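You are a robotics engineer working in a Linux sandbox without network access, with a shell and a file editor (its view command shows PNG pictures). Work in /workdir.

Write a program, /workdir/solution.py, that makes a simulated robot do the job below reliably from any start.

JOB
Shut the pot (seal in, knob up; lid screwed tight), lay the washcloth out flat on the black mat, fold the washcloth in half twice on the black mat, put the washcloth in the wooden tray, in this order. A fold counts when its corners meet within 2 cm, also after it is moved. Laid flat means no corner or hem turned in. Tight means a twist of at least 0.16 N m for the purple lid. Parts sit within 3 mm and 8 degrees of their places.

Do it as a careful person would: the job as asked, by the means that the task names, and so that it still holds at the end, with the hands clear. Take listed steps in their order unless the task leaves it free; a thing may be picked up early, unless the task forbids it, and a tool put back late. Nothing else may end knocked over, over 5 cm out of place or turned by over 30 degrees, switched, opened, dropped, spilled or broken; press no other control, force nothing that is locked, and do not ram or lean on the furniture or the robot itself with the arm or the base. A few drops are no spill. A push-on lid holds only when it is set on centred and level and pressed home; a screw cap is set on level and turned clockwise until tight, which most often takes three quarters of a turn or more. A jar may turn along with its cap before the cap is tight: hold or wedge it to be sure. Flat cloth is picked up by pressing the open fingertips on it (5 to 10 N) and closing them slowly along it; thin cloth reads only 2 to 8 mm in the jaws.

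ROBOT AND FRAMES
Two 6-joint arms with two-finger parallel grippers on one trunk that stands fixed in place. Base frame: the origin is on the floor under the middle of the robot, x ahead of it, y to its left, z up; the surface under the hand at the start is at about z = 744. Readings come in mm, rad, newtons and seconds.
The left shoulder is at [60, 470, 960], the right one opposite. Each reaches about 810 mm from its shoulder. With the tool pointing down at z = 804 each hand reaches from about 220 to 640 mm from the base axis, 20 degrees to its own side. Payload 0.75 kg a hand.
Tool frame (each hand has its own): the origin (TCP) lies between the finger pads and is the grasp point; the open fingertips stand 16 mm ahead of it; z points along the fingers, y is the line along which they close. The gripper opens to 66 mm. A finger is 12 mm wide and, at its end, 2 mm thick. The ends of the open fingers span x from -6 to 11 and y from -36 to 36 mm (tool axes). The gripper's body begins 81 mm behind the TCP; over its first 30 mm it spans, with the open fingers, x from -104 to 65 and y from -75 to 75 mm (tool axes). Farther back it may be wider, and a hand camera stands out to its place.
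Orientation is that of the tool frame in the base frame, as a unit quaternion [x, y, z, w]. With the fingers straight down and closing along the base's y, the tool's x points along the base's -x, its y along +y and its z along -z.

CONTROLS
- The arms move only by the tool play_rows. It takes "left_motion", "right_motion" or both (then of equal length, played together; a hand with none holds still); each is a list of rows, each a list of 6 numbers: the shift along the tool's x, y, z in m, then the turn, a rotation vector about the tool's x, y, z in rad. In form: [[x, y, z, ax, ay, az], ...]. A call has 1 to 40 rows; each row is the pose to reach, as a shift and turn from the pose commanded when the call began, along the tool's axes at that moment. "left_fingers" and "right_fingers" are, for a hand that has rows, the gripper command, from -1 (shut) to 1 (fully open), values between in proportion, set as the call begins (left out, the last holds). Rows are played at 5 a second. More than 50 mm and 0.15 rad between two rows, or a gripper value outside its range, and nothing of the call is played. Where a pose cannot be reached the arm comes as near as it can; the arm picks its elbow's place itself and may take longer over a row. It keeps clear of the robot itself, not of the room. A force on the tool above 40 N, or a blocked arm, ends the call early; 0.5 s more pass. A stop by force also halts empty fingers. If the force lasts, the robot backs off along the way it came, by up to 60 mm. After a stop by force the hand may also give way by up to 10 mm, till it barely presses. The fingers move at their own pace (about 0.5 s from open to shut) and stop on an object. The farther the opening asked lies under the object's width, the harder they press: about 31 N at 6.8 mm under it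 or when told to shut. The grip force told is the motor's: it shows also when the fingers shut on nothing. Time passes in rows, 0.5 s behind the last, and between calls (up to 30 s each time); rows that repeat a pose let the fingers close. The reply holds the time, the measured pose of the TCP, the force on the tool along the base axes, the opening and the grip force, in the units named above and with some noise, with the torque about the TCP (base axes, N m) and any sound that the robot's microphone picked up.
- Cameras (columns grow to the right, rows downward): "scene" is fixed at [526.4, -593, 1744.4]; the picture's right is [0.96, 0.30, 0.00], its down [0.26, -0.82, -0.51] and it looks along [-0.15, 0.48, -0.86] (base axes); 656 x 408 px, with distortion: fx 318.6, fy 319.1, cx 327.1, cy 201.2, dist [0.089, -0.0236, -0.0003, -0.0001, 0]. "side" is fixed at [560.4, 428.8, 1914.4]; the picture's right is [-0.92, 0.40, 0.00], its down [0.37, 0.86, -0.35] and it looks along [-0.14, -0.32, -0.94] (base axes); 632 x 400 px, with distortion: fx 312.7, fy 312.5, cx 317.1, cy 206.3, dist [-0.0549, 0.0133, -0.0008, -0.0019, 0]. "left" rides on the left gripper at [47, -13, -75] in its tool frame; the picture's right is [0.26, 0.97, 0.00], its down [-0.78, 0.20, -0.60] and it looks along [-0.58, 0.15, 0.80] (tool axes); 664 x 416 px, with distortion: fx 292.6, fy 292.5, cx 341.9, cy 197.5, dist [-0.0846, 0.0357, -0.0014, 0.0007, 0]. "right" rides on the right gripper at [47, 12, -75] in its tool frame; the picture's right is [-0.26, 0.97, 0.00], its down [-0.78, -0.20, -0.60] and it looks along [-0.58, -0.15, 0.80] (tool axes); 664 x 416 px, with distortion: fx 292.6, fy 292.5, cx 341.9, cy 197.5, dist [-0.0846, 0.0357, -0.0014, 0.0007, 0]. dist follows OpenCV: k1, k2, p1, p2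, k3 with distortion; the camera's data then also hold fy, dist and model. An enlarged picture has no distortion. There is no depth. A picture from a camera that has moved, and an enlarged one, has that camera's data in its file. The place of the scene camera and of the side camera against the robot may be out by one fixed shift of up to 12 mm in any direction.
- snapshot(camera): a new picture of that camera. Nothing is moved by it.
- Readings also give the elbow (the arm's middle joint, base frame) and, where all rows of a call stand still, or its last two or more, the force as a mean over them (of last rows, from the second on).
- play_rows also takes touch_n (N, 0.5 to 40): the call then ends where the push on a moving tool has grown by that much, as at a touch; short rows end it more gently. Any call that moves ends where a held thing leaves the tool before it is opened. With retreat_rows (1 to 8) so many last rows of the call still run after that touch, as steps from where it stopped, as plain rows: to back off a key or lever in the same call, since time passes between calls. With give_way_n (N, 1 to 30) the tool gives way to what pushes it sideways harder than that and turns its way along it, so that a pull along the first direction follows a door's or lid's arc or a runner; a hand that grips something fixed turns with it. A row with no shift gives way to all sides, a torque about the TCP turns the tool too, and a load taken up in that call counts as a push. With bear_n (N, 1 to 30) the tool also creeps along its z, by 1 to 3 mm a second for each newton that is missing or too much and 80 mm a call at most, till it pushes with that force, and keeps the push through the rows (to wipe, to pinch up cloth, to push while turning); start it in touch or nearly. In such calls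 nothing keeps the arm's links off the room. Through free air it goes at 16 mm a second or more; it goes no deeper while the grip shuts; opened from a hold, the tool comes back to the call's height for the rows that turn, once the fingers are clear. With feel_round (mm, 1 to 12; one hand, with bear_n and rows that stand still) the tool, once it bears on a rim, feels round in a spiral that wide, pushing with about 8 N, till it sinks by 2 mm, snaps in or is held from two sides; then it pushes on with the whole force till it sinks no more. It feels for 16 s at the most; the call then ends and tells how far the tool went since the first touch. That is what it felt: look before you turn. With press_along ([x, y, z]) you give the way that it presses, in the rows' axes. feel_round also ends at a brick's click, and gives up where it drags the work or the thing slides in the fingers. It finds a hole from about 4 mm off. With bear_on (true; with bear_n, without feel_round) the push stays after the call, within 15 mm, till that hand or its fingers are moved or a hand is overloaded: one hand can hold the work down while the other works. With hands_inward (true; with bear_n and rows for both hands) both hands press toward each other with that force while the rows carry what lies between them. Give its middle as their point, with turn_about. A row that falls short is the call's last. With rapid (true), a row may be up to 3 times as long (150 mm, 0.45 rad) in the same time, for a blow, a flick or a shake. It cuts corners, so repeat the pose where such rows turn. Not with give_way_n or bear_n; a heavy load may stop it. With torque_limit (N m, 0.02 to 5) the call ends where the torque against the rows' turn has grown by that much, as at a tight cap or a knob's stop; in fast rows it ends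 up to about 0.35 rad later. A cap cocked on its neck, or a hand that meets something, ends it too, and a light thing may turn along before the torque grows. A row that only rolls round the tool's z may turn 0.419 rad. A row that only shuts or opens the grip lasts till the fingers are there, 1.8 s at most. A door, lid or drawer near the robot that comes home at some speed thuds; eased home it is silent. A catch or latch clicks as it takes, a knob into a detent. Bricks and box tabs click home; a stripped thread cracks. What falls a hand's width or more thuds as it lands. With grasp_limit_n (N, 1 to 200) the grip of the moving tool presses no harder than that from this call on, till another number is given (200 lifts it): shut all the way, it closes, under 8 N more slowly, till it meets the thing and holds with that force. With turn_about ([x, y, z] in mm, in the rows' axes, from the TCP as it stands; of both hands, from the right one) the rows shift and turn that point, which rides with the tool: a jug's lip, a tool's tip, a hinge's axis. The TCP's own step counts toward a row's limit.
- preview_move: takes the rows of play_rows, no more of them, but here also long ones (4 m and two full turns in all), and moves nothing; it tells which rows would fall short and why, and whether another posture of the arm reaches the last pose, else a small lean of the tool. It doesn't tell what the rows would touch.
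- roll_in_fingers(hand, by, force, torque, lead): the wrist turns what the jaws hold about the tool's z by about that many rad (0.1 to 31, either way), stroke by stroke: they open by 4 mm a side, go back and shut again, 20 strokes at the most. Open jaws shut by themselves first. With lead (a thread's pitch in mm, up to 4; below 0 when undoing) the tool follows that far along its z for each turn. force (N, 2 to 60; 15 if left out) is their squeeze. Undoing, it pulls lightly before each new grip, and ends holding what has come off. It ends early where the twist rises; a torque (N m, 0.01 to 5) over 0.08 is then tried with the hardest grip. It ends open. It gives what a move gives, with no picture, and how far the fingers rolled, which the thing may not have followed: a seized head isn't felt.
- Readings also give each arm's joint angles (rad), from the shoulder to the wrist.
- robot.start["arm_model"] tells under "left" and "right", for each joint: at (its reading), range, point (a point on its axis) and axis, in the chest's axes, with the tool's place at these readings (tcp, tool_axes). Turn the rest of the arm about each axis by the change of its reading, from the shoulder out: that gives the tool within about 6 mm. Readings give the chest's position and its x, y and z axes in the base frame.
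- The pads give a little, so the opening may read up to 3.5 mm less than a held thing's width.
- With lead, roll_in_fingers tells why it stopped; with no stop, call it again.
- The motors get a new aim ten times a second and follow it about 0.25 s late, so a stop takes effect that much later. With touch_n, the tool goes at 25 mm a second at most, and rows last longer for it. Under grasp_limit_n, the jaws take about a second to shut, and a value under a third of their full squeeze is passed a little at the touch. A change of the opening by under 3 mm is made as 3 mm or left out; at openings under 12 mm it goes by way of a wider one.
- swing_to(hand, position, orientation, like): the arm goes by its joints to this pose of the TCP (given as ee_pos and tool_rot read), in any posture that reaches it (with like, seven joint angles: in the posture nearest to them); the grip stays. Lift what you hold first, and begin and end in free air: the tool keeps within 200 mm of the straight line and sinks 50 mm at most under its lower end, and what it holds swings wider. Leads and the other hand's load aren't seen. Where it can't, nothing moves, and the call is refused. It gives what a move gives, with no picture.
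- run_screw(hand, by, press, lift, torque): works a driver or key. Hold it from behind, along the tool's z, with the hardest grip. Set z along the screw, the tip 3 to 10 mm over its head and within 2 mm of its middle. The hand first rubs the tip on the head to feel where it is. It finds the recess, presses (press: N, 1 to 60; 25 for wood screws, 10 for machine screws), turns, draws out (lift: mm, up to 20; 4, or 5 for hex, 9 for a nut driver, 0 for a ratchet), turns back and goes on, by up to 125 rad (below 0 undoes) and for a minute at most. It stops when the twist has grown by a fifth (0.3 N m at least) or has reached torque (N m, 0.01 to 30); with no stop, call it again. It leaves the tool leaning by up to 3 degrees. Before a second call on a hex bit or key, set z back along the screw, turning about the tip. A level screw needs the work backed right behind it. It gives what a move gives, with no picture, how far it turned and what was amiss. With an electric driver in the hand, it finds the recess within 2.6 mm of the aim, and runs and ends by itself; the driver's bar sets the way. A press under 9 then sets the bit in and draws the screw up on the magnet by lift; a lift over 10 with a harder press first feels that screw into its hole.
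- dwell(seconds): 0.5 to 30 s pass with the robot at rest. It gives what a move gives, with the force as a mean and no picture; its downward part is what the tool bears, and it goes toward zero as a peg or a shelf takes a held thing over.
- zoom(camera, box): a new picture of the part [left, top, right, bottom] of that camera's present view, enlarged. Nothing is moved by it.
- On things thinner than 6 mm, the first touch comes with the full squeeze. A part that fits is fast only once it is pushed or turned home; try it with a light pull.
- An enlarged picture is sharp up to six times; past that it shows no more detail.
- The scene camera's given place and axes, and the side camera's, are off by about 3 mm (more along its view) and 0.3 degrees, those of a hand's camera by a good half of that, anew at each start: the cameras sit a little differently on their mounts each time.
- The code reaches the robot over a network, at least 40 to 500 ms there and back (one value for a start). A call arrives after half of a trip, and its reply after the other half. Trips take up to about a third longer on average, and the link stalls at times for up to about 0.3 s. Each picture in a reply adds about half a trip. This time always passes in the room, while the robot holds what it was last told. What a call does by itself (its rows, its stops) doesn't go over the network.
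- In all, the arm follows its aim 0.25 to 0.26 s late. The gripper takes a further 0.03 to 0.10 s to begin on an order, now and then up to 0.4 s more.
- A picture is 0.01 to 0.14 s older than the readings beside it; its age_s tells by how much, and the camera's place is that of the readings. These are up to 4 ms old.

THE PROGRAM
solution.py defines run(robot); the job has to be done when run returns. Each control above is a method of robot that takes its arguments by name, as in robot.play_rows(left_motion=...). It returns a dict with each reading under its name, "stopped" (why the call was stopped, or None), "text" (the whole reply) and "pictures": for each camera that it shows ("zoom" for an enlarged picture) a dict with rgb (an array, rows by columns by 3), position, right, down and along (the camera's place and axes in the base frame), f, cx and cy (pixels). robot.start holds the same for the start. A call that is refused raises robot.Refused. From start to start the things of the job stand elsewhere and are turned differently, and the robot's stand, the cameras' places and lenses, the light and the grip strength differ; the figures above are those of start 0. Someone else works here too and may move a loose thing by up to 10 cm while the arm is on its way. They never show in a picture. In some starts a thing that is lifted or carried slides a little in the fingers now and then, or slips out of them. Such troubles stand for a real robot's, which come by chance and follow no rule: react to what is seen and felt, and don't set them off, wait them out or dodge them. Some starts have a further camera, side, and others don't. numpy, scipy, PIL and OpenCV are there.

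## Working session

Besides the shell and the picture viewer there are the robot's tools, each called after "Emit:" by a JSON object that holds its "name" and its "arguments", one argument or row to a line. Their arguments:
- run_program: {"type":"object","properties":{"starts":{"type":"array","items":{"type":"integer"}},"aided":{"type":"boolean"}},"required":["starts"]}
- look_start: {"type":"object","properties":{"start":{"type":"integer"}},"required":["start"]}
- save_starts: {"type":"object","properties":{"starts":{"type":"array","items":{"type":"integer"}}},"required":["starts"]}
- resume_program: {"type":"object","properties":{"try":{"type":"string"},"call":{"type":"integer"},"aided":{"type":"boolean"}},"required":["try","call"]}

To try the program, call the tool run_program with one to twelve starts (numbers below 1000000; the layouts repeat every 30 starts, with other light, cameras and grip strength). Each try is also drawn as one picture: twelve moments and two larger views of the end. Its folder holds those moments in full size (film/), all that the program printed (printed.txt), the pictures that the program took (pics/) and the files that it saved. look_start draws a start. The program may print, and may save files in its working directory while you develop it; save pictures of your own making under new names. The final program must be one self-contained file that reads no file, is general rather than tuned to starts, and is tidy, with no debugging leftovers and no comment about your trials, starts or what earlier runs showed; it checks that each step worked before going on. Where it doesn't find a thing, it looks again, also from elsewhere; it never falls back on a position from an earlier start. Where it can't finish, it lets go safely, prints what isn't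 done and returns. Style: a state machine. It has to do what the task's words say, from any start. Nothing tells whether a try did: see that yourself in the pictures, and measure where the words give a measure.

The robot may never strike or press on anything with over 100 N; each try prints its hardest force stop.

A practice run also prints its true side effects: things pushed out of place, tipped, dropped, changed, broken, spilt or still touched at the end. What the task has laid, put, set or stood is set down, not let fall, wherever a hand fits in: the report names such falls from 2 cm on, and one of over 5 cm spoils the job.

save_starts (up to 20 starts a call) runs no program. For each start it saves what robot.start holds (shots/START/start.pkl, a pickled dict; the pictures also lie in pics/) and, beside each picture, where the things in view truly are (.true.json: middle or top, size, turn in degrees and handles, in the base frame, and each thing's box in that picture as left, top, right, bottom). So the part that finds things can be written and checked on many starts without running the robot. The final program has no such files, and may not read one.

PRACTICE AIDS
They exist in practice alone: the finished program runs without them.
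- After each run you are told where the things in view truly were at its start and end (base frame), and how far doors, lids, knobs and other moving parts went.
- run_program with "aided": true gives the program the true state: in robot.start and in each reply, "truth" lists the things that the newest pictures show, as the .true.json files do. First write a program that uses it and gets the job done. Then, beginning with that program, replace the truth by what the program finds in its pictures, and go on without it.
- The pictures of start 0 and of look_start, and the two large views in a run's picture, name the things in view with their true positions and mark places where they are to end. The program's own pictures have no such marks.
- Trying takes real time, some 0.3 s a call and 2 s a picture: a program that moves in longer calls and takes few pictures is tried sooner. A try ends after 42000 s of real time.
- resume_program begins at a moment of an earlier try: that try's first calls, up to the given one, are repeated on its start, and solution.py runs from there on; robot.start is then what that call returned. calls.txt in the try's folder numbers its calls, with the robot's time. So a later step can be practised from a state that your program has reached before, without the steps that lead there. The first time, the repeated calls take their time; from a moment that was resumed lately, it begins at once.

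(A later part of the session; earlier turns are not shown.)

```bash
cd /workdir && cat src/75_cloth.py
```

```text
class ClothWork:
    """Spreads, folds and stows the cloth."""

    LEFTWARDS = np.pi / 2
    NEARER, RIGHTWARDS = np.array([-1.0, 0.0]), np.array([0.0, -1.0])

    def __init__(self, rig, mat, pot):
        self.rig, self.mat, self.pot = rig, mat, pot
        self.hands = Hands(rig)
        self.left, self.right = self.hands.both
        self.lead, self.helper = self.hands.both
        self.view = self.sheet = self.hem = self.tail = self.tail_place = self.tray = None
        self.hanging, self.misses = 0.0, 0
        self.tried = []

    def see(self, cameras, centre, half, z=CLOTH_Z):
        """The cloth round centre, as these cameras show it from where they are."""
        plan = Plan(centre, half, 1.0 if np.max(half) < 160 else 1.5)
        box = at_height(plan.xy[::10, ::10].reshape(-1, 2), z)
        view = ClothView(plan, [self.rig.look_at(camera, box) for camera in cameras], z)
        log_cloth(self.rig)  # DEV
        return view

    def watch(self, hands, centre, half, z=CLOTH_Z):
        """The cloth round centre, seen from above by these hands and by the scene camera."""
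        arms = [hand.arm for hand in hands]
        self.rig.move({arm: [lifted(arm, 860), halfway(arm, lifted(arm, 860), watch_pose(arm, centre)),
                             watch_pose(arm, centre)] for arm in arms},
                      speed=200, rest=2, openings={arm: FULL_OPENING for arm in arms})
        view = self.see([arm.name for arm in arms] + ["scene"], centre, half, z)
        if not view.found:
            raise Trouble("the cloth is not where it was")
        return view

    def locate(self):
        """Where the cloth lies, roughly."""
        park(self.rig)
        scene = self.rig.look("scene")
        self.mat = find_mat(scene) or self.mat
        plan = Plan(self.mat.place([30, 0]), [280, 620], 3)
        view = ClothView(plan, [scene])
        for arm, side in ((self.rig.left, 380), (self.rig.right, -380), (self.rig.left, 0)):
            if not view.found:
                self.rig.move({arm: watch_pose(arm, self.mat.place([0, side]))}, speed=200, rest=2)
                view = ClothView(plan, [self.rig.look(arm.name)])
        if not view.found:
            raise Trouble("the cloth was not found")
        return view.middle

    def look(self, centre=None, half=260):
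        centre = self.locate() if centre is None else centre
        hands = [hand for hand in self.hands.both if hand.arm.side * centre[1] > -200]
        self.view = self.watch(hands, centre, half)
        self.sheet = Sheet(self.view)

    def floor(self, spot):
        """The height of what the cloth lies on at this spot, over the mat's."""
        if self.tray is not None and (np.abs(self.tray.local(spot.place)) < TRAY_HALF).all():
            return TRAY_FLOOR_Z - MAT_Z
        on_mat = any(self.mat.holds(spot.place + depth * spot.inward, -3) for depth in (-8, Hand.SCOOP_DEPTH))
        return 0.0 if on_mat else TABLE_Z - MAT_Z

    def look_closely(self, spots, plan, z=CLOTH_Z):
        """Brings each hand over its spot, as plan(hand, spot) tells; returns the spots as they show from there."""
        self.hands.hover({hand: plan(hand, spot) for hand, spot in spots.items()})
        seen = {}
        for hand, spot in spots.items():
            view = self.see([hand.arm.name], spot.place + 20 * spot.inward, 80, z)
            seen[hand] = spot.seen_in(view) if view.found else None
            if seen[hand] is None:
                raise Trouble("from close by the cloth does not look as it did")
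            log("  close look", hand.arm.name, spot.place, seen[hand].place - spot.place, "err", corner_error(self.rig, seen[hand].place))  # DEV
        return seen

    def take(self, spots, plan, z=CLOTH_Z):
        """Pinches each hand's spot as plan(hand, spot) tells, after a close look; returns the spots as seen then."""
        spots, empty = dict(spots), list(spots)
        for self.misses in range(3):
            spots.update(self.look_closely({hand: spots[hand] for hand in empty}, plan, z))
            self.hands.pinch({hand: plan(hand, spots[hand]) for hand in empty})
            empty = [hand for hand in empty if not hand.holds]
            if not empty:
                self.misses = 0
                return spots
            self.hands.release(empty)
        self.misses = 0
        raise Trouble("the fingers closed on nothing")

    def take_tip(self, hand, corner, way):
        """Scoops a corner by as little as will hold, since a deep scoop may double its tip over."""
        def plan(hand, corner):
            return hand.plan_scoop(corner.tip, self.floor(corner), (way,), Hand.FULL_DEPTH if self.misses else Hand.TIP_DEPTH)

        return self.take({hand: corner}, plan)[hand]

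    def edges(self):
        """Places to pick the cloth up by. Best is a hem beside a corner: it then hangs with one corner lowest."""
        view, choices = self.view, []
        for corner in view.true_corners:
            for way, run in zip((1, -1), corner.hems):
                if run >= 54:
                    distance = min(run - 12, 78)
                    choices.append((400 + 50 * corner.score + distance, Edge(corner.view, corner.index + way * distance // 2)))
        for index in range(0, len(view.outline), 8):
            beside = view.along(index, np.arange(-24, 25, 4))
            if view.clear[index] and all(length(corner.place - beside[6]) > 50 for corner in view.corners):
                choices.append((length(beside[6] - view.middle) - 12 * fit_line(beside)[2], Edge(view, index)))
        return [edge for _, edge in sorted(choices, key=lambda choice: -choice[0])
                if length(edge.place - self.pot[:2]) > 75 and all(length(edge.place - p) > 25 for p in self.tried[-3:])]

    def pick_up(self):
        """Takes the cloth by an edge, with the hand that leans least for it, and lifts it clear."""
        def plan(hand, edge):
            return hand.plan_scoop(edge, self.floor(edge), depth=Hand.FULL_DEPTH)

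        for edge in self.edges():
            pinches = {hand: plan(hand, edge) for hand in self.hands.both}
            leans = {hand: length(pinch.stance[4:]) for hand, pinch in pinches.items() if pinch is not None}
            if leans:
                break
        else:
            raise Trouble("the cloth is out of reach")
        self.tried.append(edge.place)
        self.lead, self.helper = self.hands.both[::1 if min(leans, key=leans.get) is self.left else -1]
        park(self.rig, [self.helper.arm])
        self.take({self.lead: edge}, plan)
        self.hands.carry([self.hands.raised([self.lead], 60),
                          {self.lead: stance(self.view.middle, 400, self.lead.stance[3])}], 180)

    def trail(self):
        """Lets the cloth hang and drags it over the mat, so that its lowest corner trails flat before the other hand.

        Returns whether it hung long enough to be stretched between that corner and the hand."""
        hand, eye, side = self.lead, self.helper.arm, self.lead.arm.side
        x, y = self.mat.centre
        place = np.array([x - 110, y / 2 + side * 60])
        self.hands.carry([{hand: stance(place, 450, hand.arm.azimuth(place))}], 180)
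        self.rig.move({eye: aim_pose(eye, eye.shoulder + [230, side * 40, -10], hand.place - 260 * UP)}, speed=200, rest=2)
        self.hanging = hanging = hanging_length(self.rig.look(eye.name), hand.place)
        log("HANG", hand.arm.name, self.hanging, hang_truth(self.rig, hand.place))  # DEV
        if hanging < 120:
            raise Trouble("the cloth does not hang from the hand")
        park(self.rig, [eye])
        self.tail_place = np.array([np.clip(x - 140, 350, 420), np.clip(-side * 60, y - 110, y + 110)])
        way = heading(side * np.arcsin(min((170 + side * (y - self.tail_place[1])) / 360, 0.7)))

        def dragged(distance, z):
            return {hand: stance(self.tail_place + distance * way, z, hand.stance[3])}

        self.hands.carry([dragged(-130, hanging + 30)], 180, rest=3)
        self.hands.carry([dragged(10, hanging - 45), dragged(hanging - 50, 90), dragged(hanging - 10, 20)])
        return hanging > 285

    def stretch(self):
        """Takes the trailing corner too and drags the cloth sideways on, so that a neighbouring corner trails."""
        head, hands = self.lead.place[:2], self.hands
        view = self.watch([self.helper], 0.8 * self.tail_place + 0.2 * head, 190)
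        ends = [corner for corner in view.true_corners + view.corners
                if length(corner.place - head) > np.linalg.norm(view.outline - head, axis=1).max() - 20]
        if not ends:
            raise Trouble("no corner trails")
        self.tail = self.take_tip(self.helper, ends[0], self.lead.arm.side)
        span = self.left.stance[:2] - self.right.stance[:2]
        width, turned = max(length(span), self.hanging - 20), self.LEFTWARDS - bearing(span)
        yaws = {self.lead: self.lead.stance[3] + turned, self.helper: self.helper.stance[3]}
        x, y = np.clip(self.mat.centre[0] - 220, 265, 330), self.mat.centre[1] - 5

        def dragged(distance, z):
            return {hand: stance([x + distance, y + hand.arm.side * width / 2], z, yaw) for hand, yaw in yaws.items()}

        hands.carry([hands.raised(yaws, 180), dragged(0, 280)], rest=4)
        hands.carry([dragged(120, 185), dragged(300, 70), dragged(340, 20)])
        hands.release([self.lead])

    def take_neighbour(self):
        """Takes the corner that now trails; the stripes tell which hem joins it to the one that is held."""
        held, side = self.helper.place[:2], self.lead.arm.side
        view = self.watch([self.lead], held + [-170, side * 150], 200)
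        corners = [corner for corner in view.true_corners + view.corners
                   if 190 < length(corner.place - held) < 310 and (corner.legs @ unit(held - corner.place)).max() > 0.75]
        if not corners:
            raise Trouble("no second corner trails")
        corner = min(corners, key=lambda corner: corner.place[0] - 60 * corner.score)
        corner = self.take_tip(self.lead, corner, -side)
        leg = corner.leg_along(held - corner.place)
        tail_leg = self.tail.striped if leg == corner.striped else 1 - self.tail.striped
        self.hem = Hem({self.lead: corner, self.helper: self.tail},
                       {self.lead: corner.legs[leg], self.helper: self.tail.legs[tail_leg]})

    def take_hem(self):
        """Takes a hem of a cloth that lies nearly open, beside its best two corners; False if none is within reach."""
        def way(hand, corner):
            return corner.leg_along(hand.arm.side * (b.place - a.place))

        def plan(hand, corner):
            spot = corner.beside(way(hand, corner))
            turn_of_hand = -np.sign(across(hand.arm.side * (b.place - a.place)) @ corner.inward)
            return hand.plan_scoop(spot, self.floor(spot), (turn_of_hand,), Hand.SCOOP_DEPTH + 3 * self.misses)

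        def cost(pair):
            a, b = pair
            return nearness * (a.place[0] + b.place[0]) + 0.02 * (b.place[1] - a.place[1]) + sum(c.score < 0.45 for c in pair) * 3

        whole = self.sheet.measures(CLOTH_SIDE, CLOTH_SIDE, 13, 12, 25)
        nearness = 0.02 if whole and max(self.sheet.far_left.gap, self.sheet.far_right.gap) < 8 else -0.02
        corners = self.sheet.corners if self.sheet.measures(CLOTH_SIDE, CLOTH_SIDE, 25, 20, 25) else self.view.true_corners
        pairs = [(a, b) for a in corners for b in corners
                 if 235 < length(a.place - b.place) < CLOTH_SIDE + 20 and a.place[1] > b.place[1] - 20]
        for a, b in sorted(pairs, key=cost):
            if plan(self.left, a) is not None and plan(self.right, b) is not None:
                taken = self.take({self.left: a, self.right: b}, plan)
                self.hem = Hem(taken, {hand: corner.legs[way(hand, corner)] for hand, corner in taken.items()})
                return True
        return False

    @property
    def flat_place(self):
        """Where the middle of the open cloth is to lie: on the mat, and within both hands' reach."""
        return np.maximum(self.mat.centre - 45, [470, 0])

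    def lay(self):
        """Lets the cloth hang by its hem and draws it flat over the mat, towards the robot."""
        hem, (x, y) = self.hem, self.flat_place
        near = x - CLOTH_SIDE / 2 + Hand.SCOOP_DEPTH
        far = min(near + 370, 735)

        def at(x, z, flips=Hem.HANGING):
            return hem.stances(np.array([x, y]), z, self.LEFTWARDS, flips)

        self.hands.carry([self.hands.raised(self.hands.both, 120), at(x, 310), at(far, 320)], rest=5)
        show_hands(self.rig, "hem", 200)  # DEV
        self.hands.carry([at(far - 10, 280), at(far - 80, 235), at(near + 50, 55, hem.trailing()),
                          at(near, 8, hem.trailing())], 130)
        self.hands.lay_corners(self.hands.both, self.NEARER, 5)
        self.look(self.flat_place, 210)

    @property
    def lies_flat(self):
        """Whether the cloth lies open on the mat, square to the robot, with no corner or hem turned in."""
        return (self.sheet.measures(CLOTH_SIDE, CLOTH_SIDE, 13, 12, 8) and abs(self.sheet.turn) < 0.3
                and self.lies_on_mat and length(self.sheet.middle - self.flat_place) < 75)

    @property
    def lies_on_mat(self):
        return all(self.mat.holds(place, -3) for place in self.sheet.places)

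    @property
    def lies_halved(self):
        return self.sheet.measures(CLOTH_SIDE / 2, CLOTH_SIDE, 12, 10, 12) and abs(self.sheet.turn) < 0.3

    @property
    def lies_quartered(self):
        return self.sheet.measures(CLOTH_SIDE / 2, CLOTH_SIDE / 2, 18, 14, 14)

    def lay_fold(self, end, way):
        """Lifts the ridge that both hands hold, so that the halves hang together, and draws them along way to end."""
        hands, run = self.hands, 195
        span = self.left.stance[:2] - self.right.stance[:2]
        turned = wrap(bearing(way) - np.pi / 2 - bearing(span), np.pi)
        axis, first = heading(bearing(span) + turned), {hand: hand.stance for hand in hands.both}

        def at(back, z):
            return {hand: stance(end - back * way + hand.arm.side * length(span) / 2 * axis, z, start[3] + turned, start[4:])
                    for hand, start in first.items()}

        hands.carry([hands.raised(first, 60), hands.raised(first, 175), at(run, 175)], 120, rest=4)
        show_hands(self.rig, "hang", 130); rel(self.rig, "hang")  # DEV
        hands.carry([at(run - 10, 135), at(run - 60, 98), at(45, 42), at(0, 14)], 100, rest=2)
        hands.release(hands.both)

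    def fold_once(self):
        """Pinches up the middle of both side hems and lays the fold towards the robot."""
        sheet = self.sheet
        rel(self.rig, "flat")  # DEV
        spots = {self.left: Spot.between(sheet.far_left, sheet.near_left),
                 self.right: Spot.between(sheet.near_right, sheet.far_right)}
        self.take({hand: Spot(spot.place + F['bias'] * self.NEARER, spot.inward) for hand, spot in spots.items()},
                  lambda hand, spot: hand.plan_ridge(spot, 12, 1.5, 1))
        end = np.array([max(self.mat.centre[0] - 185, 330), max(self.mat.centre[1] - 55, 10)])
        self.lay_fold(end, self.NEARER)
        self.look(end - 60 * self.NEARER, [140, 210])
        rel(self.rig, "fold1"); shots(self.rig, "fold1", self.sheet.places)  # DEV
        if not (self.lies_halved and self.lies_on_mat):
            raise Trouble("the first fold is not neat")

    def fold_twice(self):
        """Lets the strip hang by its left end, trails its tail over the mat, and brings that end back on top of it.

        The strip is turned a little on the way, so that the new fold comes to face the tray."""
        hands, far, near = self.hands, self.left, self.right

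        def plan(hand, corner):
            if hand is far:
                return hand.plan_scoop(corner.beside(corner.leg_along(self.NEARER)), 0.0, (1,))
            return hand.plan_scoop(corner.beside(corner.leg_along(self.RIGHTWARDS), F['sa']), 0.0, (1,), F['sd'], F['sl'], 0.6)

        rel(self.rig, "start")  # DEV
        if F['crease']:  # DEV
            a, b = self.sheet.near_left.place, self.sheet.near_right.place  # DEV
            hands.iron(near, a + 0.35 * (b - a) + [6, 0], b + [6, 4], 3); rel(self.rig, "creased")  # DEV
        corners = self.look_closely({far: self.sheet.far_left}, plan, CLOTH_Z + CLOTH_THICKNESS)
        corners.update(self.take({near: self.sheet.near_left}, plan, CLOTH_Z + CLOTH_THICKNESS))
        span = corners[far].place - corners[near].place
        start = Rectangle(corners[near].place, bearing(span))
        hands.slip_under(far, near, start, length(span))
        rel(self.rig, "pinched")  # DEV
        first = {hand: hand.stance for hand in corners}
        leans = {near: np.array([0.3, 0.45]), far: np.array([0.0, -0.45])}

        def at(end, back, z, apart=1.0):
            up = np.clip((z - 60) / 100, 0, 1)
            return {hand: stance(end.place(start.local(held[:2]) + [F['taut'] * up * (hand is far), -back]), z + up * F['dz'] * (hand is near),
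                                 held[3] + end.yaw - start.yaw + up * F['ny'] * (hand is near),
                                 (apart * leans[hand] + up * np.array([F['nx'], F['nl']]) * (hand is near)) @ end.axes) for hand, held in first.items()}

        middle = np.maximum(self.mat.centre - [105, 105], [400, -20])
        tail = Rectangle(Rectangle(middle, F['phi']).place([-CLOTH_SIDE / 4, CLOTH_SIDE / 4]), F['phi'])
        hands.carry([at(start, 30, 130), at(tail, -F['D'], 305)], 130, rest=5)
        rel(self.rig, "hang"); show_hands(self.rig, "hang", 130)  # DEV
        hands.carry([at(tail, 10 - F['D'], 272), at(tail, 80 - F['D'], 228), at(tail, F['turn'], F['zt'])], 110, rest=2)
        hands.carry([at(tail, 130, 138), at(tail, 85, 108)], 100, rest=2)
        rel(self.rig, "tail")  # DEV
        if F['stop']: dump('own', np.hstack([self.rig.look(n).rgb for n in (LEFT, RIGHT)])); self.find_tail(tail); raise Halt()  # DEV
        tail = self.find_tail(tail)
        tail = Rectangle(tail.place([F['out'], -F['back']]), tail.yaw)
        hands.carry([at(tail, 45, 62), at(tail, 15, 28, F['l1']), at(tail, 0, F['zend'], F['l2'])], 80, rest=2)
        rel(self.rig, "placed")  # DEV
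        hands.lay_corners([near], -tail.axes[0], F['zb'])
        hands.slip_out(far, tail.axes[1])
        self.look(tail.place([CLOTH_SIDE / 4, -CLOTH_SIDE / 4]), 150)
        rel(self.rig, "fold2"); shots(self.rig, "fold2", self.sheet.places)  # DEV
        if not (self.lies_quartered and self.lies_on_mat):
            raise Trouble("the second fold is not neat")
        if F['iron']:
            corner = self.sheet.far_left
            park(self.rig, [near.arm])
            hands.iron(far, corner.place + F['ia'] * corner.inward, corner.place + F['ib'] * corner.inward, F['iz'])
            self.look(self.sheet.middle, 150)
            rel(self.rig, "ironed"); shots(self.rig, "ironed", self.sheet.places)  # DEV

    def find_tail(self, tail):
        """The end of the strip's tail, as the hands see it from under the end that they hold."""
        view = self.see((LEFT, RIGHT), tail.place([74, -20]), 120, CLOTH_Z + CLOTH_THICKNESS)
        corners = [corner for corner in view.corners + view.true_corners
                   if length(corner.place - tail.centre) < 70 and corner.inward @ unit([1, -1] @ tail.axes) > 0.9]
        if not corners:
            return tail
        corner = max(corners, key=lambda corner: corner.score)
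        course = unit(corner.legs[corner.leg_along(tail.axes[0])] + tail.axes[0])
        for reach in (8, 5):
            offsets = view.outline[view.clear] - corner.place
            beside = offsets[(np.abs(offsets @ across(course)) < reach) & (offsets @ course > 0)]
            course = unit(np.linalg.norm(beside, axis=1) @ beside + 5000 * course)
        log("TAIL", len(beside), "off plan", tail.local(corner.place), np.degrees(bearing(course) - tail.yaw), "far", corner.place + 148 * course)  # DEV
        return Rectangle(corner.place, bearing(course))

    def find_tray(self):
        pictures = [self.rig.look("scene")]
        if self.right.pinch is None:
            arm = self.rig.right
            self.rig.move({arm: watch_pose(arm, self.mat.place([20, -380]))}, speed=200, rest=2)
            pictures.append(self.rig.look(arm.name))
        return find_tray(pictures, self.mat)

    def stow(self):
        """Scoops the middle of the second fold and draws the cloth, low, over the rim and into the tray."""
        hand, hands = self.right, self.hands
        park(self.rig, [self.rig.left])
        self.tray = self.find_tray()
        if self.tray is None:
            raise Trouble("the tray was not found")
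        spot = self.take({hand: Spot.between(self.sheet.near_right, self.sheet.far_right)},
                         lambda hand, spot: hand.plan_scoop(spot, 0.0, (-1,), F['cd'], 3, margin=F['cm']), CLOTH_Z + 3)[hand]
        rel(self.rig, "clamped")  # DEV
        first = hand.stance
        hands.carry([{hand: first + np.r_[-distance * spot.inward, z, 0, 0, 0]} for distance, z in ((5, 15), (40, 36))], 80)
        tray = self.find_tray()
        if tray is not None and length(tray.centre - self.tray.centre) > 20:
            self.tray = tray
        end = self.tray.place([np.clip(self.tray.local(first[:2])[0], -55, 55), F['cd'] - CLOTH_SIDE / 4 - 4])

        def at(back, z):
            return {hand: stance(end + back * self.tray.axes[1], z, self.tray.yaw)}

        hands.carry([at(210, 45), at(110, 45), at(35, 35), at(0, F['sz'])], 90, rest=2)
        rel(self.rig, "in tray")  # DEV
        hands.release([hand], F['so'])

    def check_stowed(self):
        self.view = self.watch([self.right], self.tray.centre, 190, TRAY_FLOOR_Z + 4)
        self.sheet = Sheet(self.view)
        self.tray = self.find_tray() or self.tray
        if not (np.abs(self.tray.local(self.sheet.places)) < TRAY_HALF + 8).all():
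            raise Trouble("the cloth does not lie within the tray")
        rel(self.rig, "stowed"); shots(self.rig, "stowed", self.sheet.places)  # DEV
        if not self.lies_quartered:
            raise Trouble("the folds have come apart")
```

```bash
cd /workdir && cat src/90_main.py src/dev.py exp/z2.py; cat mk build
```

```text
class Job:
    """The state machine. Each state does one step, checks it and returns the next state."""

    STEPS = ("shut the pot", "lay the washcloth flat", "fold the washcloth twice", "put the washcloth in the tray")
    # For each state: how often it may be entered, and the state to go on with after trouble in it.
    STATES = {
        "survey": (3, "survey"),
        "look_into_pot": (10, "look_into_pot"),
        "insert_seal": (5, "look_into_pot"),
        "press_seal": (4, "look_into_pot"),
        "set_lid_on": (5, "set_lid_on"),
        "turn_lid": (10, "turn_lid"),
        "find_cloth": (20, "find_cloth"),
        "judge_cloth": (40, "find_cloth"),
        "trail": (16, "find_cloth"),
        "stretch": (12, "find_cloth"),
        "lay": (12, "find_cloth"),
        "fold_once": (6, "find_cloth"),
        "fold_twice": (5, "find_cloth"),
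        "stow": (4, "find_cloth"),
    }

    def __init__(self, robot):
        self.rig = Rig(robot)
        self.pot = self.cloth = None
        self.entered = dict.fromkeys(self.STATES, 0)
        self.steps_done = 0
        self.lid_turned = 0.0
        self.mends = 0

    def run(self, state="survey"):
        while state is not None and self.entered[state] < self.STATES[state][0]:
            enter_state(self, state)  # DEV
            self.entered[state] += 1
            try:
                state = getattr(self, state)()
            except Trouble as trouble:
                print(f"{state}: {trouble}")
                note_trouble(self, state, trouble)  # DEV
                self.let_go()
                state = self.STATES[state][1]
        self.let_go()
        park(self.rig)
        left = self.STEPS[self.steps_done:]
        print("Not done: " + "; ".join(left) if left else "Done.")

    def let_go(self):
        """Sets down what the hands hold."""
        try:
            if self.cloth is not None:
                self.cloth.hands.set_down(self.cloth.mat)
            elif self.pot is not None:
                self.pot.put_back()
        except Trouble as trouble:
            print(f"letting go: {trouble}")

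    def survey(self):
        rig = self.rig
        mat = find_mat(rig.first["scene"])
        if mat is None:
            park(rig)
            mat = find_mat(rig.look("scene"))
        if mat is None:
            raise Trouble("the mat was not found")
        note_mat(rig, mat)  # DEV
        if not calibrate_arms(rig, mat):
            raise Trouble("the hands' cameras do not agree on the mat")
        park(rig)
        walls = table_ends([rig.first["scene"], rig.look("scene")], mat) + [5, 22]
        log("walls", walls - mat.centre)  # DEV
        for arm in rig.arms:
            arm.walls = walls
        self.pot = PotWork(rig, mat)
        if PARAMS.get("skip_pot"): return skip_pot(self)  # DEV
        return "look_into_pot"

    def look_into_pot(self):
        empty = self.pot.find_open_pot()
        self.pot.make_room()
        return "insert_seal" if empty else "press_seal"

    def insert_seal(self):
        self.pot.insert_seal()
        return "look_into_pot"

    def press_seal(self):
        self.pot.press_seal()
        return "set_lid_on"

    def set_lid_on(self):
        self.pot.pot = self.pot.hover(POT, self.pot.pot)
        self.pot.set_lid_on()
        return "turn_lid"

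    def turn_lid(self):
        turned, resisted = self.pot.turn_lid()
        self.lid_turned += turned
        if not resisted or self.lid_turned < 1.5 * np.pi:
            return "turn_lid"
        self.steps_done = 1
        self.cloth = ClothWork(self.rig, self.pot.mat, self.pot.hover(CAPPED_POT, self.pot.pot))
        return "find_cloth"

    def find_cloth(self):
        self.steps_done = 1
        self.cloth.look()
        return "judge_cloth"

    def judge_cloth(self):
        """Picks the least that will get the cloth flat; two mends in a row that fail mean starting afresh."""
        cloth = self.cloth
        if cloth.lies_flat:
            self.steps_done = 2
            return "fold_once"
        self.mends += 1
        if self.mends <= 4 and cloth.view.area > 0.6 * CLOTH_SIDE ** 2 and cloth.take_hem():
            return "lay"
        return "trail"

    def trail(self):
        self.mends = 0
        self.cloth.pick_up()
        if self.cloth.trail():
            return "stretch"
        self.let_go()
        return "find_cloth"

    def stretch(self):
        self.cloth.stretch()
        self.cloth.take_neighbour()
        return "lay"

    def lay(self):
        self.cloth.lay()
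        return "judge_cloth"

    def fold_once(self):
        self.mends = 0
        self.cloth.fold_once()
        return "fold_twice"

    def fold_twice(self):
        self.cloth.fold_twice()
        self.steps_done = 3
        return "stow"

    def stow(self):
        self.cloth.stow()
        self.cloth.check_stowed()
        self.steps_done = 4
        return None


def run(robot):
    return dev_run(robot)  # DEV
    Job(robot).run()
import pickle, time, io, traceback  # DEV
np.set_printoptions(precision=1, suppress=True, linewidth=220)  # DEV
_DEV = dict(calls=0, t=0.0, truth={}, f=None, quiet=False, t0=time.time())  # DEV
TRUTH = _DEV['truth']  # DEV
def log(*a):  # DEV
    if _DEV['quiet']: print(*a); return  # DEV
    if _DEV['f'] is None: _DEV['f'] = open('log.txt', 'w')  # DEV
    a = [round(float(x), 2) if isinstance(x, (float, np.floating)) else x for x in a]  # DEV
    print('[%d %.0fs]' % (_DEV['calls'], _DEV['t']), *a, file=_DEV['f'], flush=True)  # DEV
def note_reply(control, args, r):  # DEV
    _DEV['reply'] = r; _DEV['calls'] += 1; _DEV['t'] = r.get('time', _DEV['t'])  # DEV
    for t in r.get('truth') or []: TRUTH[t['name']] = t  # DEV
    if r.get('stopped'): log('   stopped:', r['stopped'])  # DEV
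    extra = {k: v for k, v in r.items() if not (k in ('stopped', 'text', 'time', 'truth', 'pictures', 'taken', 'arm_model', 'stops so far') or k.startswith(('left_', 'right_', 'chest')) or 'joints allow' in k or 'of its own' in k)}  # DEV
    if extra: log('   told:', extra)  # DEV
def note_picture(camera, p):  # DEV
    d = {k: v for k, v in vars(p).items() if k not in ('rgb', 'colour', 'hidden')}  # DEV
    d = {k: (v.p, v.R) if isinstance(v, Pose) else v for k, v in d.items()}  # DEV
    p.number = _DEV['calls']  # DEV
    _DEV.setdefault('pics', {})[_DEV['calls']] = dict(d, camera=camera, truth=dict(TRUTH), rgb=cv2.imencode('.png', p.rgb)[1] if _DEV.get('keep') else None, hidden=cv2.imencode('.png', (p.hidden > .5).astype(np.uint8))[1] if _DEV.get('keep') else None)  # DEV
def keep(name, value):  # DEV
    pickle.dump(value, open(name + '.pkl', 'wb'))  # DEV
def dump(name, rgb):  # DEV
    if not _DEV['quiet']: cv2.imwrite('d%03d_%s.jpg' % (_DEV['calls'], name), np.nan_to_num(rgb).astype(np.uint8)[..., ::-1])  # DEV
def finish_dev():  # DEV
    keep('pics', _DEV.get('pics', {})); keep('lags', _DEV.get('lags', [])); log('real seconds', time.time() - _DEV['t0'])  # DEV
def checkpoint(name, thing):  # DEV
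    import copyreg  # DEV
    class P(pickle.Pickler):  # DEV
        def persistent_id(self, o):  # DEV
            if o is _DEV.get('robot'): return 'robot'  # DEV
            if isinstance(o, type) and globals().get(o.__name__) is o and o.__module__ == Pose.__module__: return o.__name__  # DEV
    P(open('ck_%s.pkl' % name, 'wb')).dump((thing, _DEV['calls'], dict(TRUTH))); log('checkpoint', name)  # DEV
def restore(path):  # DEV
    class U(pickle.Unpickler):  # DEV
        def persistent_load(self, i): return _DEV.get('robot') if i == 'robot' else globals()[i]  # DEV
    thing, _DEV['calls'], t = U(open(path, 'rb')).load(); TRUTH.update(t)  # DEV
    return thing  # DEV
def dump_view(v, pictures, seen, z):  # DEV
    plan = v.plan; ims = [np.nan_to_num(plan.draw(p, z, p.rgb.astype(np.float32))) * (0.4 + 0.6 * s[..., None]) for p, s in zip(pictures, seen)]  # DEV
    ims = [np.ascontiguousarray(i.astype(np.uint8)) for i in ims]  # DEV
    if v.found:  # DEV
        for im in ims:  # DEV
            cv2.polylines(im, [plan.cell(v.outline).round().astype(np.int32)], True, (255, 0, 0), 1)  # DEV
            for c in v.corners + v.true_corners:  # DEV
                q = plan.cell(c.place).astype(int).tolist(); cv2.circle(im, q, 4, (0, 255, 0) if c.score > .45 else (255, 0, 255), 1)  # DEV
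                cv2.putText(im, '%.1f' % c.score, (q[0] + 5, q[1]), 0, .35, (255, 255, 255))  # DEV
        x = plan.cell(v.outline); a = np.maximum(x.min(0).astype(int) - 30, 0); b = x.max(0).astype(int) + 30  # DEV
        ims = [i[a[1]:b[1], a[0]:b[0]] for i in ims]  # DEV
        log('view area %.2f' % (v.area / 90000), [(c.place.round().astype(int).tolist(), int(np.degrees(c.angle)), round(float(c.score), 1), c.hems) for c in v.true_corners])  # DEV
    v.image = np.hstack(ims); dump('view', v.image)  # DEV
def dump_round(part, picture, foot):  # DEV
    im = picture.rgb.copy()  # DEV
    for r, h in part.circles:  # DEV
        for q in picture.project(foot + r * part.RING + h * UP)[::2]: cv2.circle(im, tuple(q.round().astype(int).tolist()), 1, (0, 255, 0), -1)  # DEV
    _DEV['round'] = im; dump(part.name.replace(' ', '_'), im)  # DEV
def note_lag(arm, lag, end, path, bad):  # DEV
    e = np.linalg.lstsq(arm.jacobian(arm.reading), arm.reading.twist_to(end), rcond=None)[0]  # DEV
    _DEV.setdefault('lags', []).append(dict(n=_DEV['calls'], arm=arm.name, old=arm.lag, new=lag, e=e, rows=len(path), rest=sum(p is path[-1] for p in path) - 1, bad=bool(bad) or bool(arm.strain.any()), p=arm.reading.p, q=_DEV['reply'].get(arm.name + '_joint angles')))  # DEV
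PARAMS = {}; F = dict(dz=0, ny=0, nx=0, nl=0, stop=0, crease=0, sa=18, hl=0.3, rz=62, ex=55, roll=0.55, w=52, dep=12, al=20, l1=1.0, l2=1.0, od=25, oz=4, cd=17, cm=8, pre=5, bias=2.5, sd=16, sl=1.3, phi=0.25, D=105, turn=150, zt=160, back=0, out=2, zend=13, zb=8, ro=14, sz=12, so=24, taut=0, iron=0, io=0, ip=4, ia=30, ib=-3, iz=5)  # DEV
class Halt(Exception): pass  # DEV
def true_corners(rig): return np.array(TRUTH['washcloth']['own_corners']) + rig.off  # DEV
def note_mat(rig, mat): rig.off = np.r_[mat.centre - TRUTH['black mat']['top'][:2], 0] if 'black mat' in TRUTH else np.zeros(3); log('mat', mat.centre, np.degrees(mat.yaw), 'off', rig.off)  # DEV
def corner_error(rig, p):  # DEV
    if 'washcloth' not in TRUTH: return None  # DEV
    d = p - true_corners(rig)[:, :2]; return d[np.argmin(np.linalg.norm(d, axis=1))]  # DEV
def hang_truth(rig, tip):  # DEV
    if 'washcloth' in TRUTH: c = true_corners(rig); return 'true', round(tip[2] - c[:, 2].min()), 'held at', np.sort(np.linalg.norm(c - tip, axis=1)).round()  # DEV
def log_cloth(rig, look=False):  # DEV
    if 'washcloth' not in TRUTH: return  # DEV
    if look: show_hands(rig, 'end', 90)  # DEV
    c = true_corners(rig); t = TRUTH['washcloth']; d = np.linalg.norm(c[:, None] - c, axis=2)  # DEV
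    line = ('cloth', (c - [0, 0, MAT_Z]).round(0).astype(int).tolist(), 'open', t['lies_open'], 'top', t['top_z'] - MAT_Z, 'pairs %.0f all %.0f' % (min(max(d[0, 1], d[2, 3]), max(d[0, 3], d[1, 2])), d.max()))  # DEV
    if line != _DEV.get('line'): log(*line)  # DEV
    _DEV['line'] = line  # DEV
def show_hands(rig, name, half):  # DEV
    if not PARAMS.get('peek'): return  # DEV
    box = np.array([a.pose.tip + [x * half, y * half * .5, z] for a in rig.arms for x in (-1, 1) for y in (-1, 1) for z in (MAT_Z - a.pose.tip[2], 0)])  # DEV
    dump(name, rig.look_at('scene', box).rgb)  # DEV
def peek(rig, arms):  # DEV
    if not PARAMS.get('peek'): return  # DEV
    ims = []  # DEV
    for a in arms:  # DEV
        box = np.array([a.pose.tip + a.pose.R @ [x * 20, y * 32, 0] for x in (-1, 1) for y in (-1, 1)]); ims.append(cv2.resize(rig.look_at(a.name, box).rgb, (332, 208)))  # DEV
    dump('peek', np.hstack(ims)); log_cloth(rig)  # DEV
def rel(rig, what):  # DEV
    if 'washcloth' not in TRUTH or not PARAMS.get('peek'): return  # DEV
    rig.look('scene', [300, 180, 360, 220]); c = true_corners(rig) - [0, 0, MAT_Z]  # DEV
    if not hasattr(rig, 'order') or what == 'flat':  # DEV
        if what != 'flat': return  # DEV
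        m = c.mean(0); rig.order = [int(np.argmax((c - m)[:, :2] @ d)) for d in ([1, -1], [-1, -1], [-1, 1], [1, 1])]  # DEV
    c = c[rig.order]; r = lambda v: str(v.round().astype(int).tolist()).replace(' ', ''); d = np.linalg.norm(c[:, None] - c, axis=2)  # DEV
    if what == 'flat' or d[0, 1] < 80: log('REL', what, *(rig.order if what == 'flat' else ()), 'BR', r(c[0]), 'TR-BR', r(c[1] - c[0]), 'BL', r(c[3]), 'TL-BL', r(c[2] - c[3]), *(('BL-BR', r(c[3] - c[0]), 'ALL %.1f' % d.max(), 'xy %.1f' % np.linalg.norm(c[:, None, :2] - c[:, :2], axis=2).max()) if d.max() < 100 else ()))  # DEV
def shots(rig, name, places, half=45):  # DEV
    if not PARAMS.get('peek'): return  # DEV
    boxes = [np.array([[p[0] + a * half, p[1] + b * half, z] for a in (-1, 1) for b in (-1, 1) for z in (744, 770)]) for p in places]  # DEV
    dump(name, np.hstack([cv2.resize(rig.look_at('scene', box).rgb[:, 120:540], (250, 247)) for box in boxes]))  # DEV
def enter_state(job, state):  # DEV
    log('STATE', state, job.entered[state] + 1)  # DEV
    if state in ('look_into_pot', 'press_seal', 'set_lid_on', 'turn_lid') or (state == 'find_cloth' and not job.entered[state]):  # DEV
        for n in ('body butter pot', 'white seal', 'purple lid'):  # DEV
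            if n in TRUTH: t = TRUTH[n]; log('  T', n[-4:], t.get('centre'), 'yaw', t.get('yaw'), 'tilt', t.get('tilt'), t.get('foot_top_z'))  # DEV
    if state in PARAMS.get('halt_at', ()) and _DEV.get('begun') or _DEV['t'] - _DEV['t_first'] > PARAMS.get('halt_time', 1e9): raise Halt(state)  # DEV
    _DEV['begun'] = True  # DEV
    if PARAMS.get('checkpoints') and state not in ('survey', 'look_into_pot', 'press_seal'): ck(job, state)  # DEV
def ck(job, state):  # DEV
    r = job.rig.call('dwell', seconds=0.5); name = '%03d_%s' % (_DEV['calls'], state); checkpoint(name, (job, state))  # DEV
    open('ck.idx', 'a').write(repr((name, r['time'], list(r['left_ee_pos']) + list(r['right_ee_pos']))) + '\n')  # DEV
def note_trouble(job, state, trouble):  # DEV
    log('TROUBLE', state, trouble)  # DEV
    if PARAMS.get('peek'): dump('trouble', job.rig.look('scene').rgb); log_cloth(job.rig)  # DEV
    if state in PARAMS.get('halt_trouble', ()): raise Halt(state)  # DEV
def skip_pot(job):  # DEV
    job.cloth = ClothWork(job.rig, job.pot.mat, np.array(TRUTH['body butter pot']['centre']) + job.rig.off); return 'find_cloth'  # DEV
def variant():  # DEV
    import glob, os  # DEV
    Q = eval(open('/workdir/queue.txt').read())  # DEV
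    n = len(set(os.path.basename(d)[:3] for d in glob.glob('/workdir/runs/*') if os.path.basename(d)[:3] >= Q[0] and os.path.exists(d + '/log.txt') and os.path.realpath(d) != os.path.realpath('.')))  # DEV
    log('VAR', n, Q[1 + n]); return Q[1 + n]  # DEV
def dev_run(robot):  # DEV
    import glob, os  # DEV
    _DEV['robot'] = robot; _DEV['keep'] = PARAMS.get('keep', True); s = robot.start; _DEV['t_first'] = s.get('time', 0)  # DEV
    try:  # DEV
        if s.get('time', 0) < 1:  # DEV
            note_reply('start', {}, s); _DEV['calls'] = 0; job, state = Job(robot), 'survey'  # DEV
        else:  # DEV
            here = np.r_[s['left_ee_pos'], s['right_ee_pos']]  # DEV
            found = [(abs(t - s['time']) + np.abs(here - p).max(), os.path.dirname(f) + '/ck_%s.pkl' % n) for f in glob.glob('/workdir/runs/*/ck.idx') for n, t, p in map(eval, open(f))]  # DEV
            job, state = restore(min(found)[1]); _DEV['t'] = s['time']; log('resumed', min(found))  # DEV
        if job.cloth is not None: job.cloth.misses = 0  # DEV
        if PARAMS.get('queue'): PARAMS.update(variant())  # DEV
        for k, v in PARAMS.items():  # DEV
            if k in globals().get('F', ()): F[k] = v  # DEV
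            if '.' in k: setattr(globals()[k.split('.')[0]], k.split('.')[1], v)  # DEV
        if 'experiment' in globals(): return experiment(job)  # DEV
        job.run(PARAMS.get('state', state)); log('END steps', job.steps_done)  # DEV
    except Halt as h: log('HALT', h)  # DEV
    except Exception: log(traceback.format_exc()); print('EXC')  # DEV
    finally: finish_dev()  # DEV
F['stow'] = 1
def experiment(job):
    self = job.cloth
    if self.sheet.sides.min() > 200: self.fold_once(); ck(job, 'fold_twice')
    if self.sheet.sides.max() > 200:
        try: self.fold_twice()
        except Trouble as t: log('TROUBLE', t); job.let_go()
        ck(job, 'stow')
    if F.get('stow', 1) and self.sheet.sides.max() < 200: self.stow(); self.check_stowed()
#!/bin/bash
# dev build: mk 'key=value, ...' [extra files]
cd /workdir; P="$1"; shift
(cat src/10_geometry.py src/dev.py src/[2-9]*.py "$@"; echo "PARAMS.update(dict($P))  # DEV") > solution.py; python3 -m py_compile solution.py
#!/bin/bash
# final build
cd /workdir; cat src/[1-9]*.py | grep -v '# DEV$' > solution.py; python3 -m py_compile solution.py; wc -l solution.py
```

```bash
cd /workdir && cat src/60_clothview.py src/62_tray.py
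```

```text
CLOTH_SIDE = 296.0
CLOTH_THICKNESS = 1.5
CLOTH_Z = MAT_Z + CLOTH_THICKNESS
FIRST_STRIPE, STRIPE_PITCH = 30.0, 60.0


def yellowness(colour):
    return -0.5 * colour[..., 0] + 2 * colour[..., 1]


def cloth_masks(colour, step):
    """Where a plan shows cloth, and where it shows the cloth's white stripes."""
    yellow = cv2.morphologyEx((yellowness(colour) > 0.62).astype(np.uint8), cv2.MORPH_OPEN, disc(2 / step))
    blue, green, light = np.nan_to_num(colour).transpose(2, 0, 1)
    total, weight = (cv2.GaussianBlur(np.float32(image), (0, 0), 6 / step) for image in (light * yellow, yellow))
    shaded = (np.abs(blue + 0.53) < 0.1) & (green > -0.02) & (light > total / (weight + 1e-6) - 0.3)
    white = ((light > -0.05) & (blue < -0.2) & ~is_wood(colour)) | shaded
    white &= cv2.dilate(yellow, disc(12 / step)) > 0
    cloth = cv2.morphologyEx(yellow | white, cv2.MORPH_CLOSE, disc(7 / step))
    return cv2.morphologyEx(cloth, cv2.MORPH_OPEN, disc(2 / step)) > 0, (cloth > 0) & (yellow == 0)


def fit_line(points):
    """A point on the line, its direction from the first point to the last, and the largest miss."""
    middle = points.mean(axis=0)
    direction = np.linalg.svd(points - middle)[2][0]
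    direction = direction * np.sign(direction @ (points[-1] - points[0]) + 1e-9)
    return middle, direction, np.abs((points - middle) @ across(direction)).max()


def crossing(a, along_a, b, along_b):
    return a + along_a * ((b - a) @ across(along_b)) / (along_a @ across(along_b) + 1e-9)


class Spot:
    """A place on a straight stretch of the cloth's rim, and the way into the cloth from there."""

    def __init__(self, place, inward):
        self.place, self.inward = place, inward

    @staticmethod
    def between(first, second):
        """The middle of the side that runs anticlockwise from one corner to the other."""
        return Spot((first.place + second.place) / 2, across(unit(second.place - first.place)))

    def seen_in(self, view):
        """This spot, shifted in or out to where the rim lies in another view; None if that is not there."""
        offsets = view.outline[view.clear] - self.place
        depths = (offsets @ self.inward)[np.abs(offsets @ across(self.inward)) < 45]
        depths = depths[np.abs(depths) < 22]
        return Spot(self.place + np.median(depths) * self.inward, self.inward) if len(depths) > 8 else None


class Edge(Spot):
    """A place on the cloth's outline."""

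    def __init__(self, view, index):
        super().__init__(view.along(index, 0), across(unit(view.along(index, 16) - view.along(index, -16))))

    def seen_in(self, view):
        """The same edge in another view; None if it is not there."""
        distances = np.linalg.norm(view.outline - self.place, axis=1)
        edges = (Edge(view, index) for index in np.argsort(distances) if view.clear[index] and distances[index] < 22)
        return next((edge for edge in edges if edge.inward @ self.inward > 0.7), None)


class Corner:
    """A sharp bend of the cloth's outline.

    Its score tells how much it is like a flat corner of the hem, striped which leg the stripes run along,
    and gap how much of its tip is missing."""

    def __init__(self, view, index, span=np.arange(6, 35, 2)):
        lines = [fit_line(view.along(index, way * span)) for way in (1, -1)]
        self.view, self.index = view, index
        self.legs = np.array([line[1] for line in lines])
        self.angle = np.arccos(np.clip(self.legs[0] @ self.legs[1], -1, 1))
        self.inward = unit(self.legs.sum(axis=0))
        self.place = crossing(*lines[0][:2], *lines[1][:2])
        self.gap = float(np.linalg.norm(view.outline - self.place, axis=1).min())
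        if self.gap > 25:
            self.place, self.gap = view.outline[index], 25.0
        self.hems = [view.straight_run(index, way) for way in (1, -1)]
        square = abs(self.angle - np.pi / 2) < 0.35 and max(line[2] for line in lines) < 4
        patterns = [self.pattern(view, *legs) for legs in (self.legs, self.legs[::-1])]
        self.score = max(patterns) if square else 0.0
        self.striped = int(np.argmax(patterns))

    def seen_in(self, view):
        """The nearest corner like this one in another view, a true one if there is any; None if the cloth is gone."""
        for corners in (view.true_corners, view.corners):
            near = [c for c in corners if length(c.place - self.place) < 32 and c.inward @ self.inward > 0.6]
            if near:
                return min(near, key=lambda corner: length(corner.place - self.place))
        return self if np.linalg.norm(view.outline - self.place, axis=1).min() < 12 else None

    @property
    def tip(self):
        """The spot to scoop it by, across its very end."""
        return Spot(self.place + (self.gap - 6) * (6 < self.gap < 25) * self.inward, self.inward)

    def leg_along(self, way):
        return int(np.argmax(self.legs @ way))

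    def beside(self, leg, distance=22.0):
        """The spot on one of its hems, this far from the tip."""
        normal = across(self.legs[leg])
        return Spot(self.place + distance * self.legs[leg], normal * np.sign(normal @ self.inward))

    def pattern(self, view, along, other):
        """The share of a stripe along one hem that is white, less the share of white beside it."""
        def white(offsets):
            places = self.place + np.arange(6, 43, 4)[:, None, None] * along + np.array(offsets)[:, None] * other
            return view.at(view.stripes, places).mean()

        return max(white(stripe + np.array([-2, 0, 2])) - 2 * white(stripe + np.array([-21, -17, -13, 13, 17]))
                   for stripe in FIRST_STRIPE + np.array([-3, 0, 3]))


class SheetCorner(Corner):
    """The corner that lies farthest in a direction, from the hems' course beside it."""

    def __init__(self, view, direction):
        super().__init__(view, int(np.argmax(view.outline @ direction)), np.arange(16, 71, 2))

    def seen_in(self, view):
        """This corner, shifted to where its hems lie in another view; None if they are not there."""
        offsets, normals, misses = view.outline[view.clear] - self.place, across(self.legs), []
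        for leg, normal in zip(self.legs, normals):
            beside = (offsets @ normal)[(np.abs(offsets @ leg - 32) < 16) & (np.abs(offsets @ normal) < 14)]
            if len(beside) < 5:
                return None
            misses.append(np.median(beside))
        shifted = copy(self)
        shifted.place = self.place + np.linalg.lstsq(normals, misses, rcond=0.3)[0]
        return shifted


class ClothView:
    """The cloth as pictures show it from above: what all of them have as cloth at height z."""

    def __init__(self, plan, pictures, z=CLOTH_Z):
        self.plan = plan
        quiet, _DEV['nodump'] = _DEV.get('nodump'), True  # DEV
        self.parts = [ClothView(plan, [picture], z) for picture in pictures] if len(pictures) > 1 else []
        _DEV['nodump'] = quiet  # DEV
        seen = np.array([plan.draw(picture, z, picture.hidden) < 0.5 for picture in pictures])
        masks, stripes = np.swapaxes([cloth_masks(plan.draw(picture, z), plan.step) for picture in pictures], 0, 1)
        self.stripes = ((stripes & seen).sum(axis=0) / np.maximum(seen.sum(axis=0), 1)).astype(np.float32)
        self.unseen = cv2.dilate((~seen.any(axis=0)).astype(np.float32), disc(4 / plan.step))
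        mask = (masks & seen).any(axis=0) & (masks | ~seen).all(axis=0)
        contours = cv2.findContours(mask.astype(np.uint8), cv2.RETR_EXTERNAL, cv2.CHAIN_APPROX_NONE)[0]
        contour = max(contours, key=cv2.contourArea, default=None)
        self.area = 0.0 if contour is None else cv2.contourArea(contour) * plan.step ** 2
        self.found = self.area > 1200
        self.corners = []
        if self.found:
            self.mask = cv2.drawContours(np.zeros(plan.shape, np.uint8), [contour], -1, 1, -1) > 0
            self.middle = plan.xy[self.mask].mean(axis=0)
            self.trace(plan.place(contour[:, 0]))
            self.corners = [Corner(self, index) for index in self.bends()]
        if not quiet: dump_view(self, pictures, seen, z)  # DEV

    def trace(self, points):
        """The outline, a point every 2 mm, anticlockwise."""
        if (across(points - self.middle) * (np.roll(points, -1, axis=0) - points)).sum() < 0:
            points = points[::-1]
        points = np.mean([np.roll(points, k, axis=0) for k in range(-1, 2)], axis=0)
        run = np.r_[0, np.cumsum(np.linalg.norm(np.diff(points, axis=0, append=points[:1]), axis=1))]
        marks = np.arange(0, run[-1], 2.0)
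        self.outline = np.column_stack([np.interp(marks, run[:-1], c, period=run[-1]) for c in points.T])
        self.clear = self.at(self.unseen, self.outline[None])[0] < 0.5

    def at(self, image, places):
        cells = self.plan.cell(places).astype(np.float32)
        return cv2.remap(image, cells[..., 0], cells[..., 1], cv2.INTER_LINEAR, borderMode=cv2.BORDER_REPLICATE)

    def along(self, index, distance):
        return self.outline[(index + np.round(np.asarray(distance) / 2).astype(int)) % len(self.outline)]

    def bends(self):
        """Where the outline is in clear view and turns outwards most sharply."""
        ahead = unit(np.roll(self.outline, -10, axis=0) - self.outline)
        behind = unit(self.outline - np.roll(self.outline, 10, axis=0))
        bend = np.arctan2((across(behind) * ahead).sum(axis=1), (behind * ahead).sum(axis=1))
        near = range(-10, 11)
        sharpest = bend >= np.max([np.roll(bend, k) for k in near], axis=0)
        return np.flatnonzero(sharpest & (bend > 0.8) & np.all([np.roll(self.clear, k) for k in near], axis=0))

    def straight_run(self, index, way):
        """How far the outline runs on from a corner without a kink."""
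        for distance in range(24, int(CLOTH_SIDE), 6):
            first, last = (self.along(index, way * np.array([start, start + 16])) for start in (8, distance))
            if (unit(first[1] - first[0]) @ unit(last[1] - last[0]) < 0.9
                    or not self.clear[(index + way * (distance + 16) // 2) % len(self.clear)]):
                break
        return distance + 6

    @property
    def true_corners(self):
        """The corners of the hem that show in this view or in one of its pictures, the clearest first."""
        found = []
        for corner in sorted(chain(self.corners, *(part.corners for part in self.parts)), key=lambda c: -c.score):
            if corner.score > 0.45 and all(length(corner.place - other.place) > 20 for other in found):
                found.append(corner)
        return found


class Sheet:
    """The outline taken as a four-sided sheet: its corners anticlockwise from the far left, its sides and its fill."""

    def __init__(self, view):
        angle = wrap(np.radians(cv2.minAreaRect(view.outline.astype(np.float32))[2]), np.pi / 2)
        self.corners = [SheetCorner(view, heading(angle + (2 * k + 1) * np.pi / 4)) for k in range(4)]
        self.far_left, self.near_left, self.near_right, self.far_right = self.corners
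        self.places = np.array([corner.place for corner in self.corners])
        self.middle, self.turn = self.places.mean(axis=0), angle
        self.sides = np.linalg.norm(self.places - np.roll(self.places, -1, axis=0), axis=1)
        self.fill = view.area / max(cv2.contourArea(self.places.astype(np.float32)), 1.0)
        self.gaps = np.array([corner.gap for corner in self.corners])
        self.shown = view.clear.mean()
        log("sheet", self.middle, "sides", self.sides, "fill %.3f" % self.fill, "gaps", self.gaps, "shown", self.shown, "turn", np.degrees(angle), "scores", [round(float(c.score), 1) for c in self.corners])  # DEV

    def measures(self, depth, width, under, over, gap):
        """Whether it is a full rectangle of this depth and width, give or take."""
        misses = self.sides - [depth, width, depth, width]
        return bool(misses.min() > -under and misses.max() < over and abs(self.fill - 1) < 0.05
                    and self.gaps.max() < gap and self.shown > 0.85)


def hanging_length(picture, tip):
    """How far the cloth hangs down from tip; 0 if it does not."""
    step = 2.0
    sideways = at_height(across(unit((tip - picture.pose.p)[:2])), 0.0)
    drops, offsets = np.arange(0, tip[2] - MAT_Z, step), np.arange(-200, 201, step)
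    pixels = picture.project(tip - drops[:, None, None] * UP + offsets[:, None] * sideways)
    cloth = cloth_masks(picture.sample(pixels), step)[0]
    labels = cv2.connectedComponents(cloth.astype(np.uint8))[1]
    below = labels[(drops > 20) & (drops < 120)][:, np.abs(offsets) < 50]
    dump('hang', picture.sample(pixels, picture.rgb.astype(np.float32)) * (0.6 + 0.4 * cloth[..., None]))  # DEV
    if (below > 0).mean() < 0.15:
        return 0.0
    return float(drops[(labels == np.bincount(below[below > 0]).argmax()).any(axis=1)].max())


TRAY_HALF = np.array([168.0, 108.0])
TRAY_WALL = 11.0
TRAY_FLOOR_Z, TRAY_RIM_Z = TABLE_Z + 6, TABLE_Z + 28


def is_wood(colour):
    return (colour[..., 0] < -0.5) & (np.abs(colour[..., 1] + 0.06) < 0.085)


def find_tray(pictures, mat):
    """The tray is the rectangle of wood that has table or mat all round; None if it does not show."""
    plan, z = Plan(mat.place([30, -330]), 330, 4), TRAY_RIM_Z - 8
    seen = np.array([plan.draw(picture, z, picture.hidden) < 0.5 for picture in pictures])
    colour = np.array([plan.draw(picture, z) for picture in pictures])
    wood, bare, seen = ((mask & seen).any(axis=0).astype(np.float32)
                        for mask in (is_wood(colour), is_table(colour) | is_mat(colour), seen))

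    def share(image, mask):
        total, shown = (cv2.filter2D(i, -1, mask / np.float32(mask.sum()), borderType=cv2.BORDER_CONSTANT)
                        for i in (image, seen))
        return total / np.maximum(shown, 0.3)

    offsets = Plan([0, 0], 240, plan.step).xy
    best, best_score = None, 0.7
    for yaw in np.radians(np.arange(-90, 90, 3.0)):
        outside = (np.abs(Rectangle([0, 0], yaw).local(offsets)) - TRAY_HALF - TRAY_WALL).max(axis=2)
        score = share(wood - 2 * bare, outside < 0) + 0.5 * share(bare - wood, (outside > 0) & (outside < 20))
        if score.max() > best_score:
            best, best_score = Rectangle(plan.xy.reshape(-1, 2)[score.argmax()], yaw), score.max()
    log("tray", best and best.centre, best and np.degrees(best.yaw), best_score)  # DEV
    return best
```

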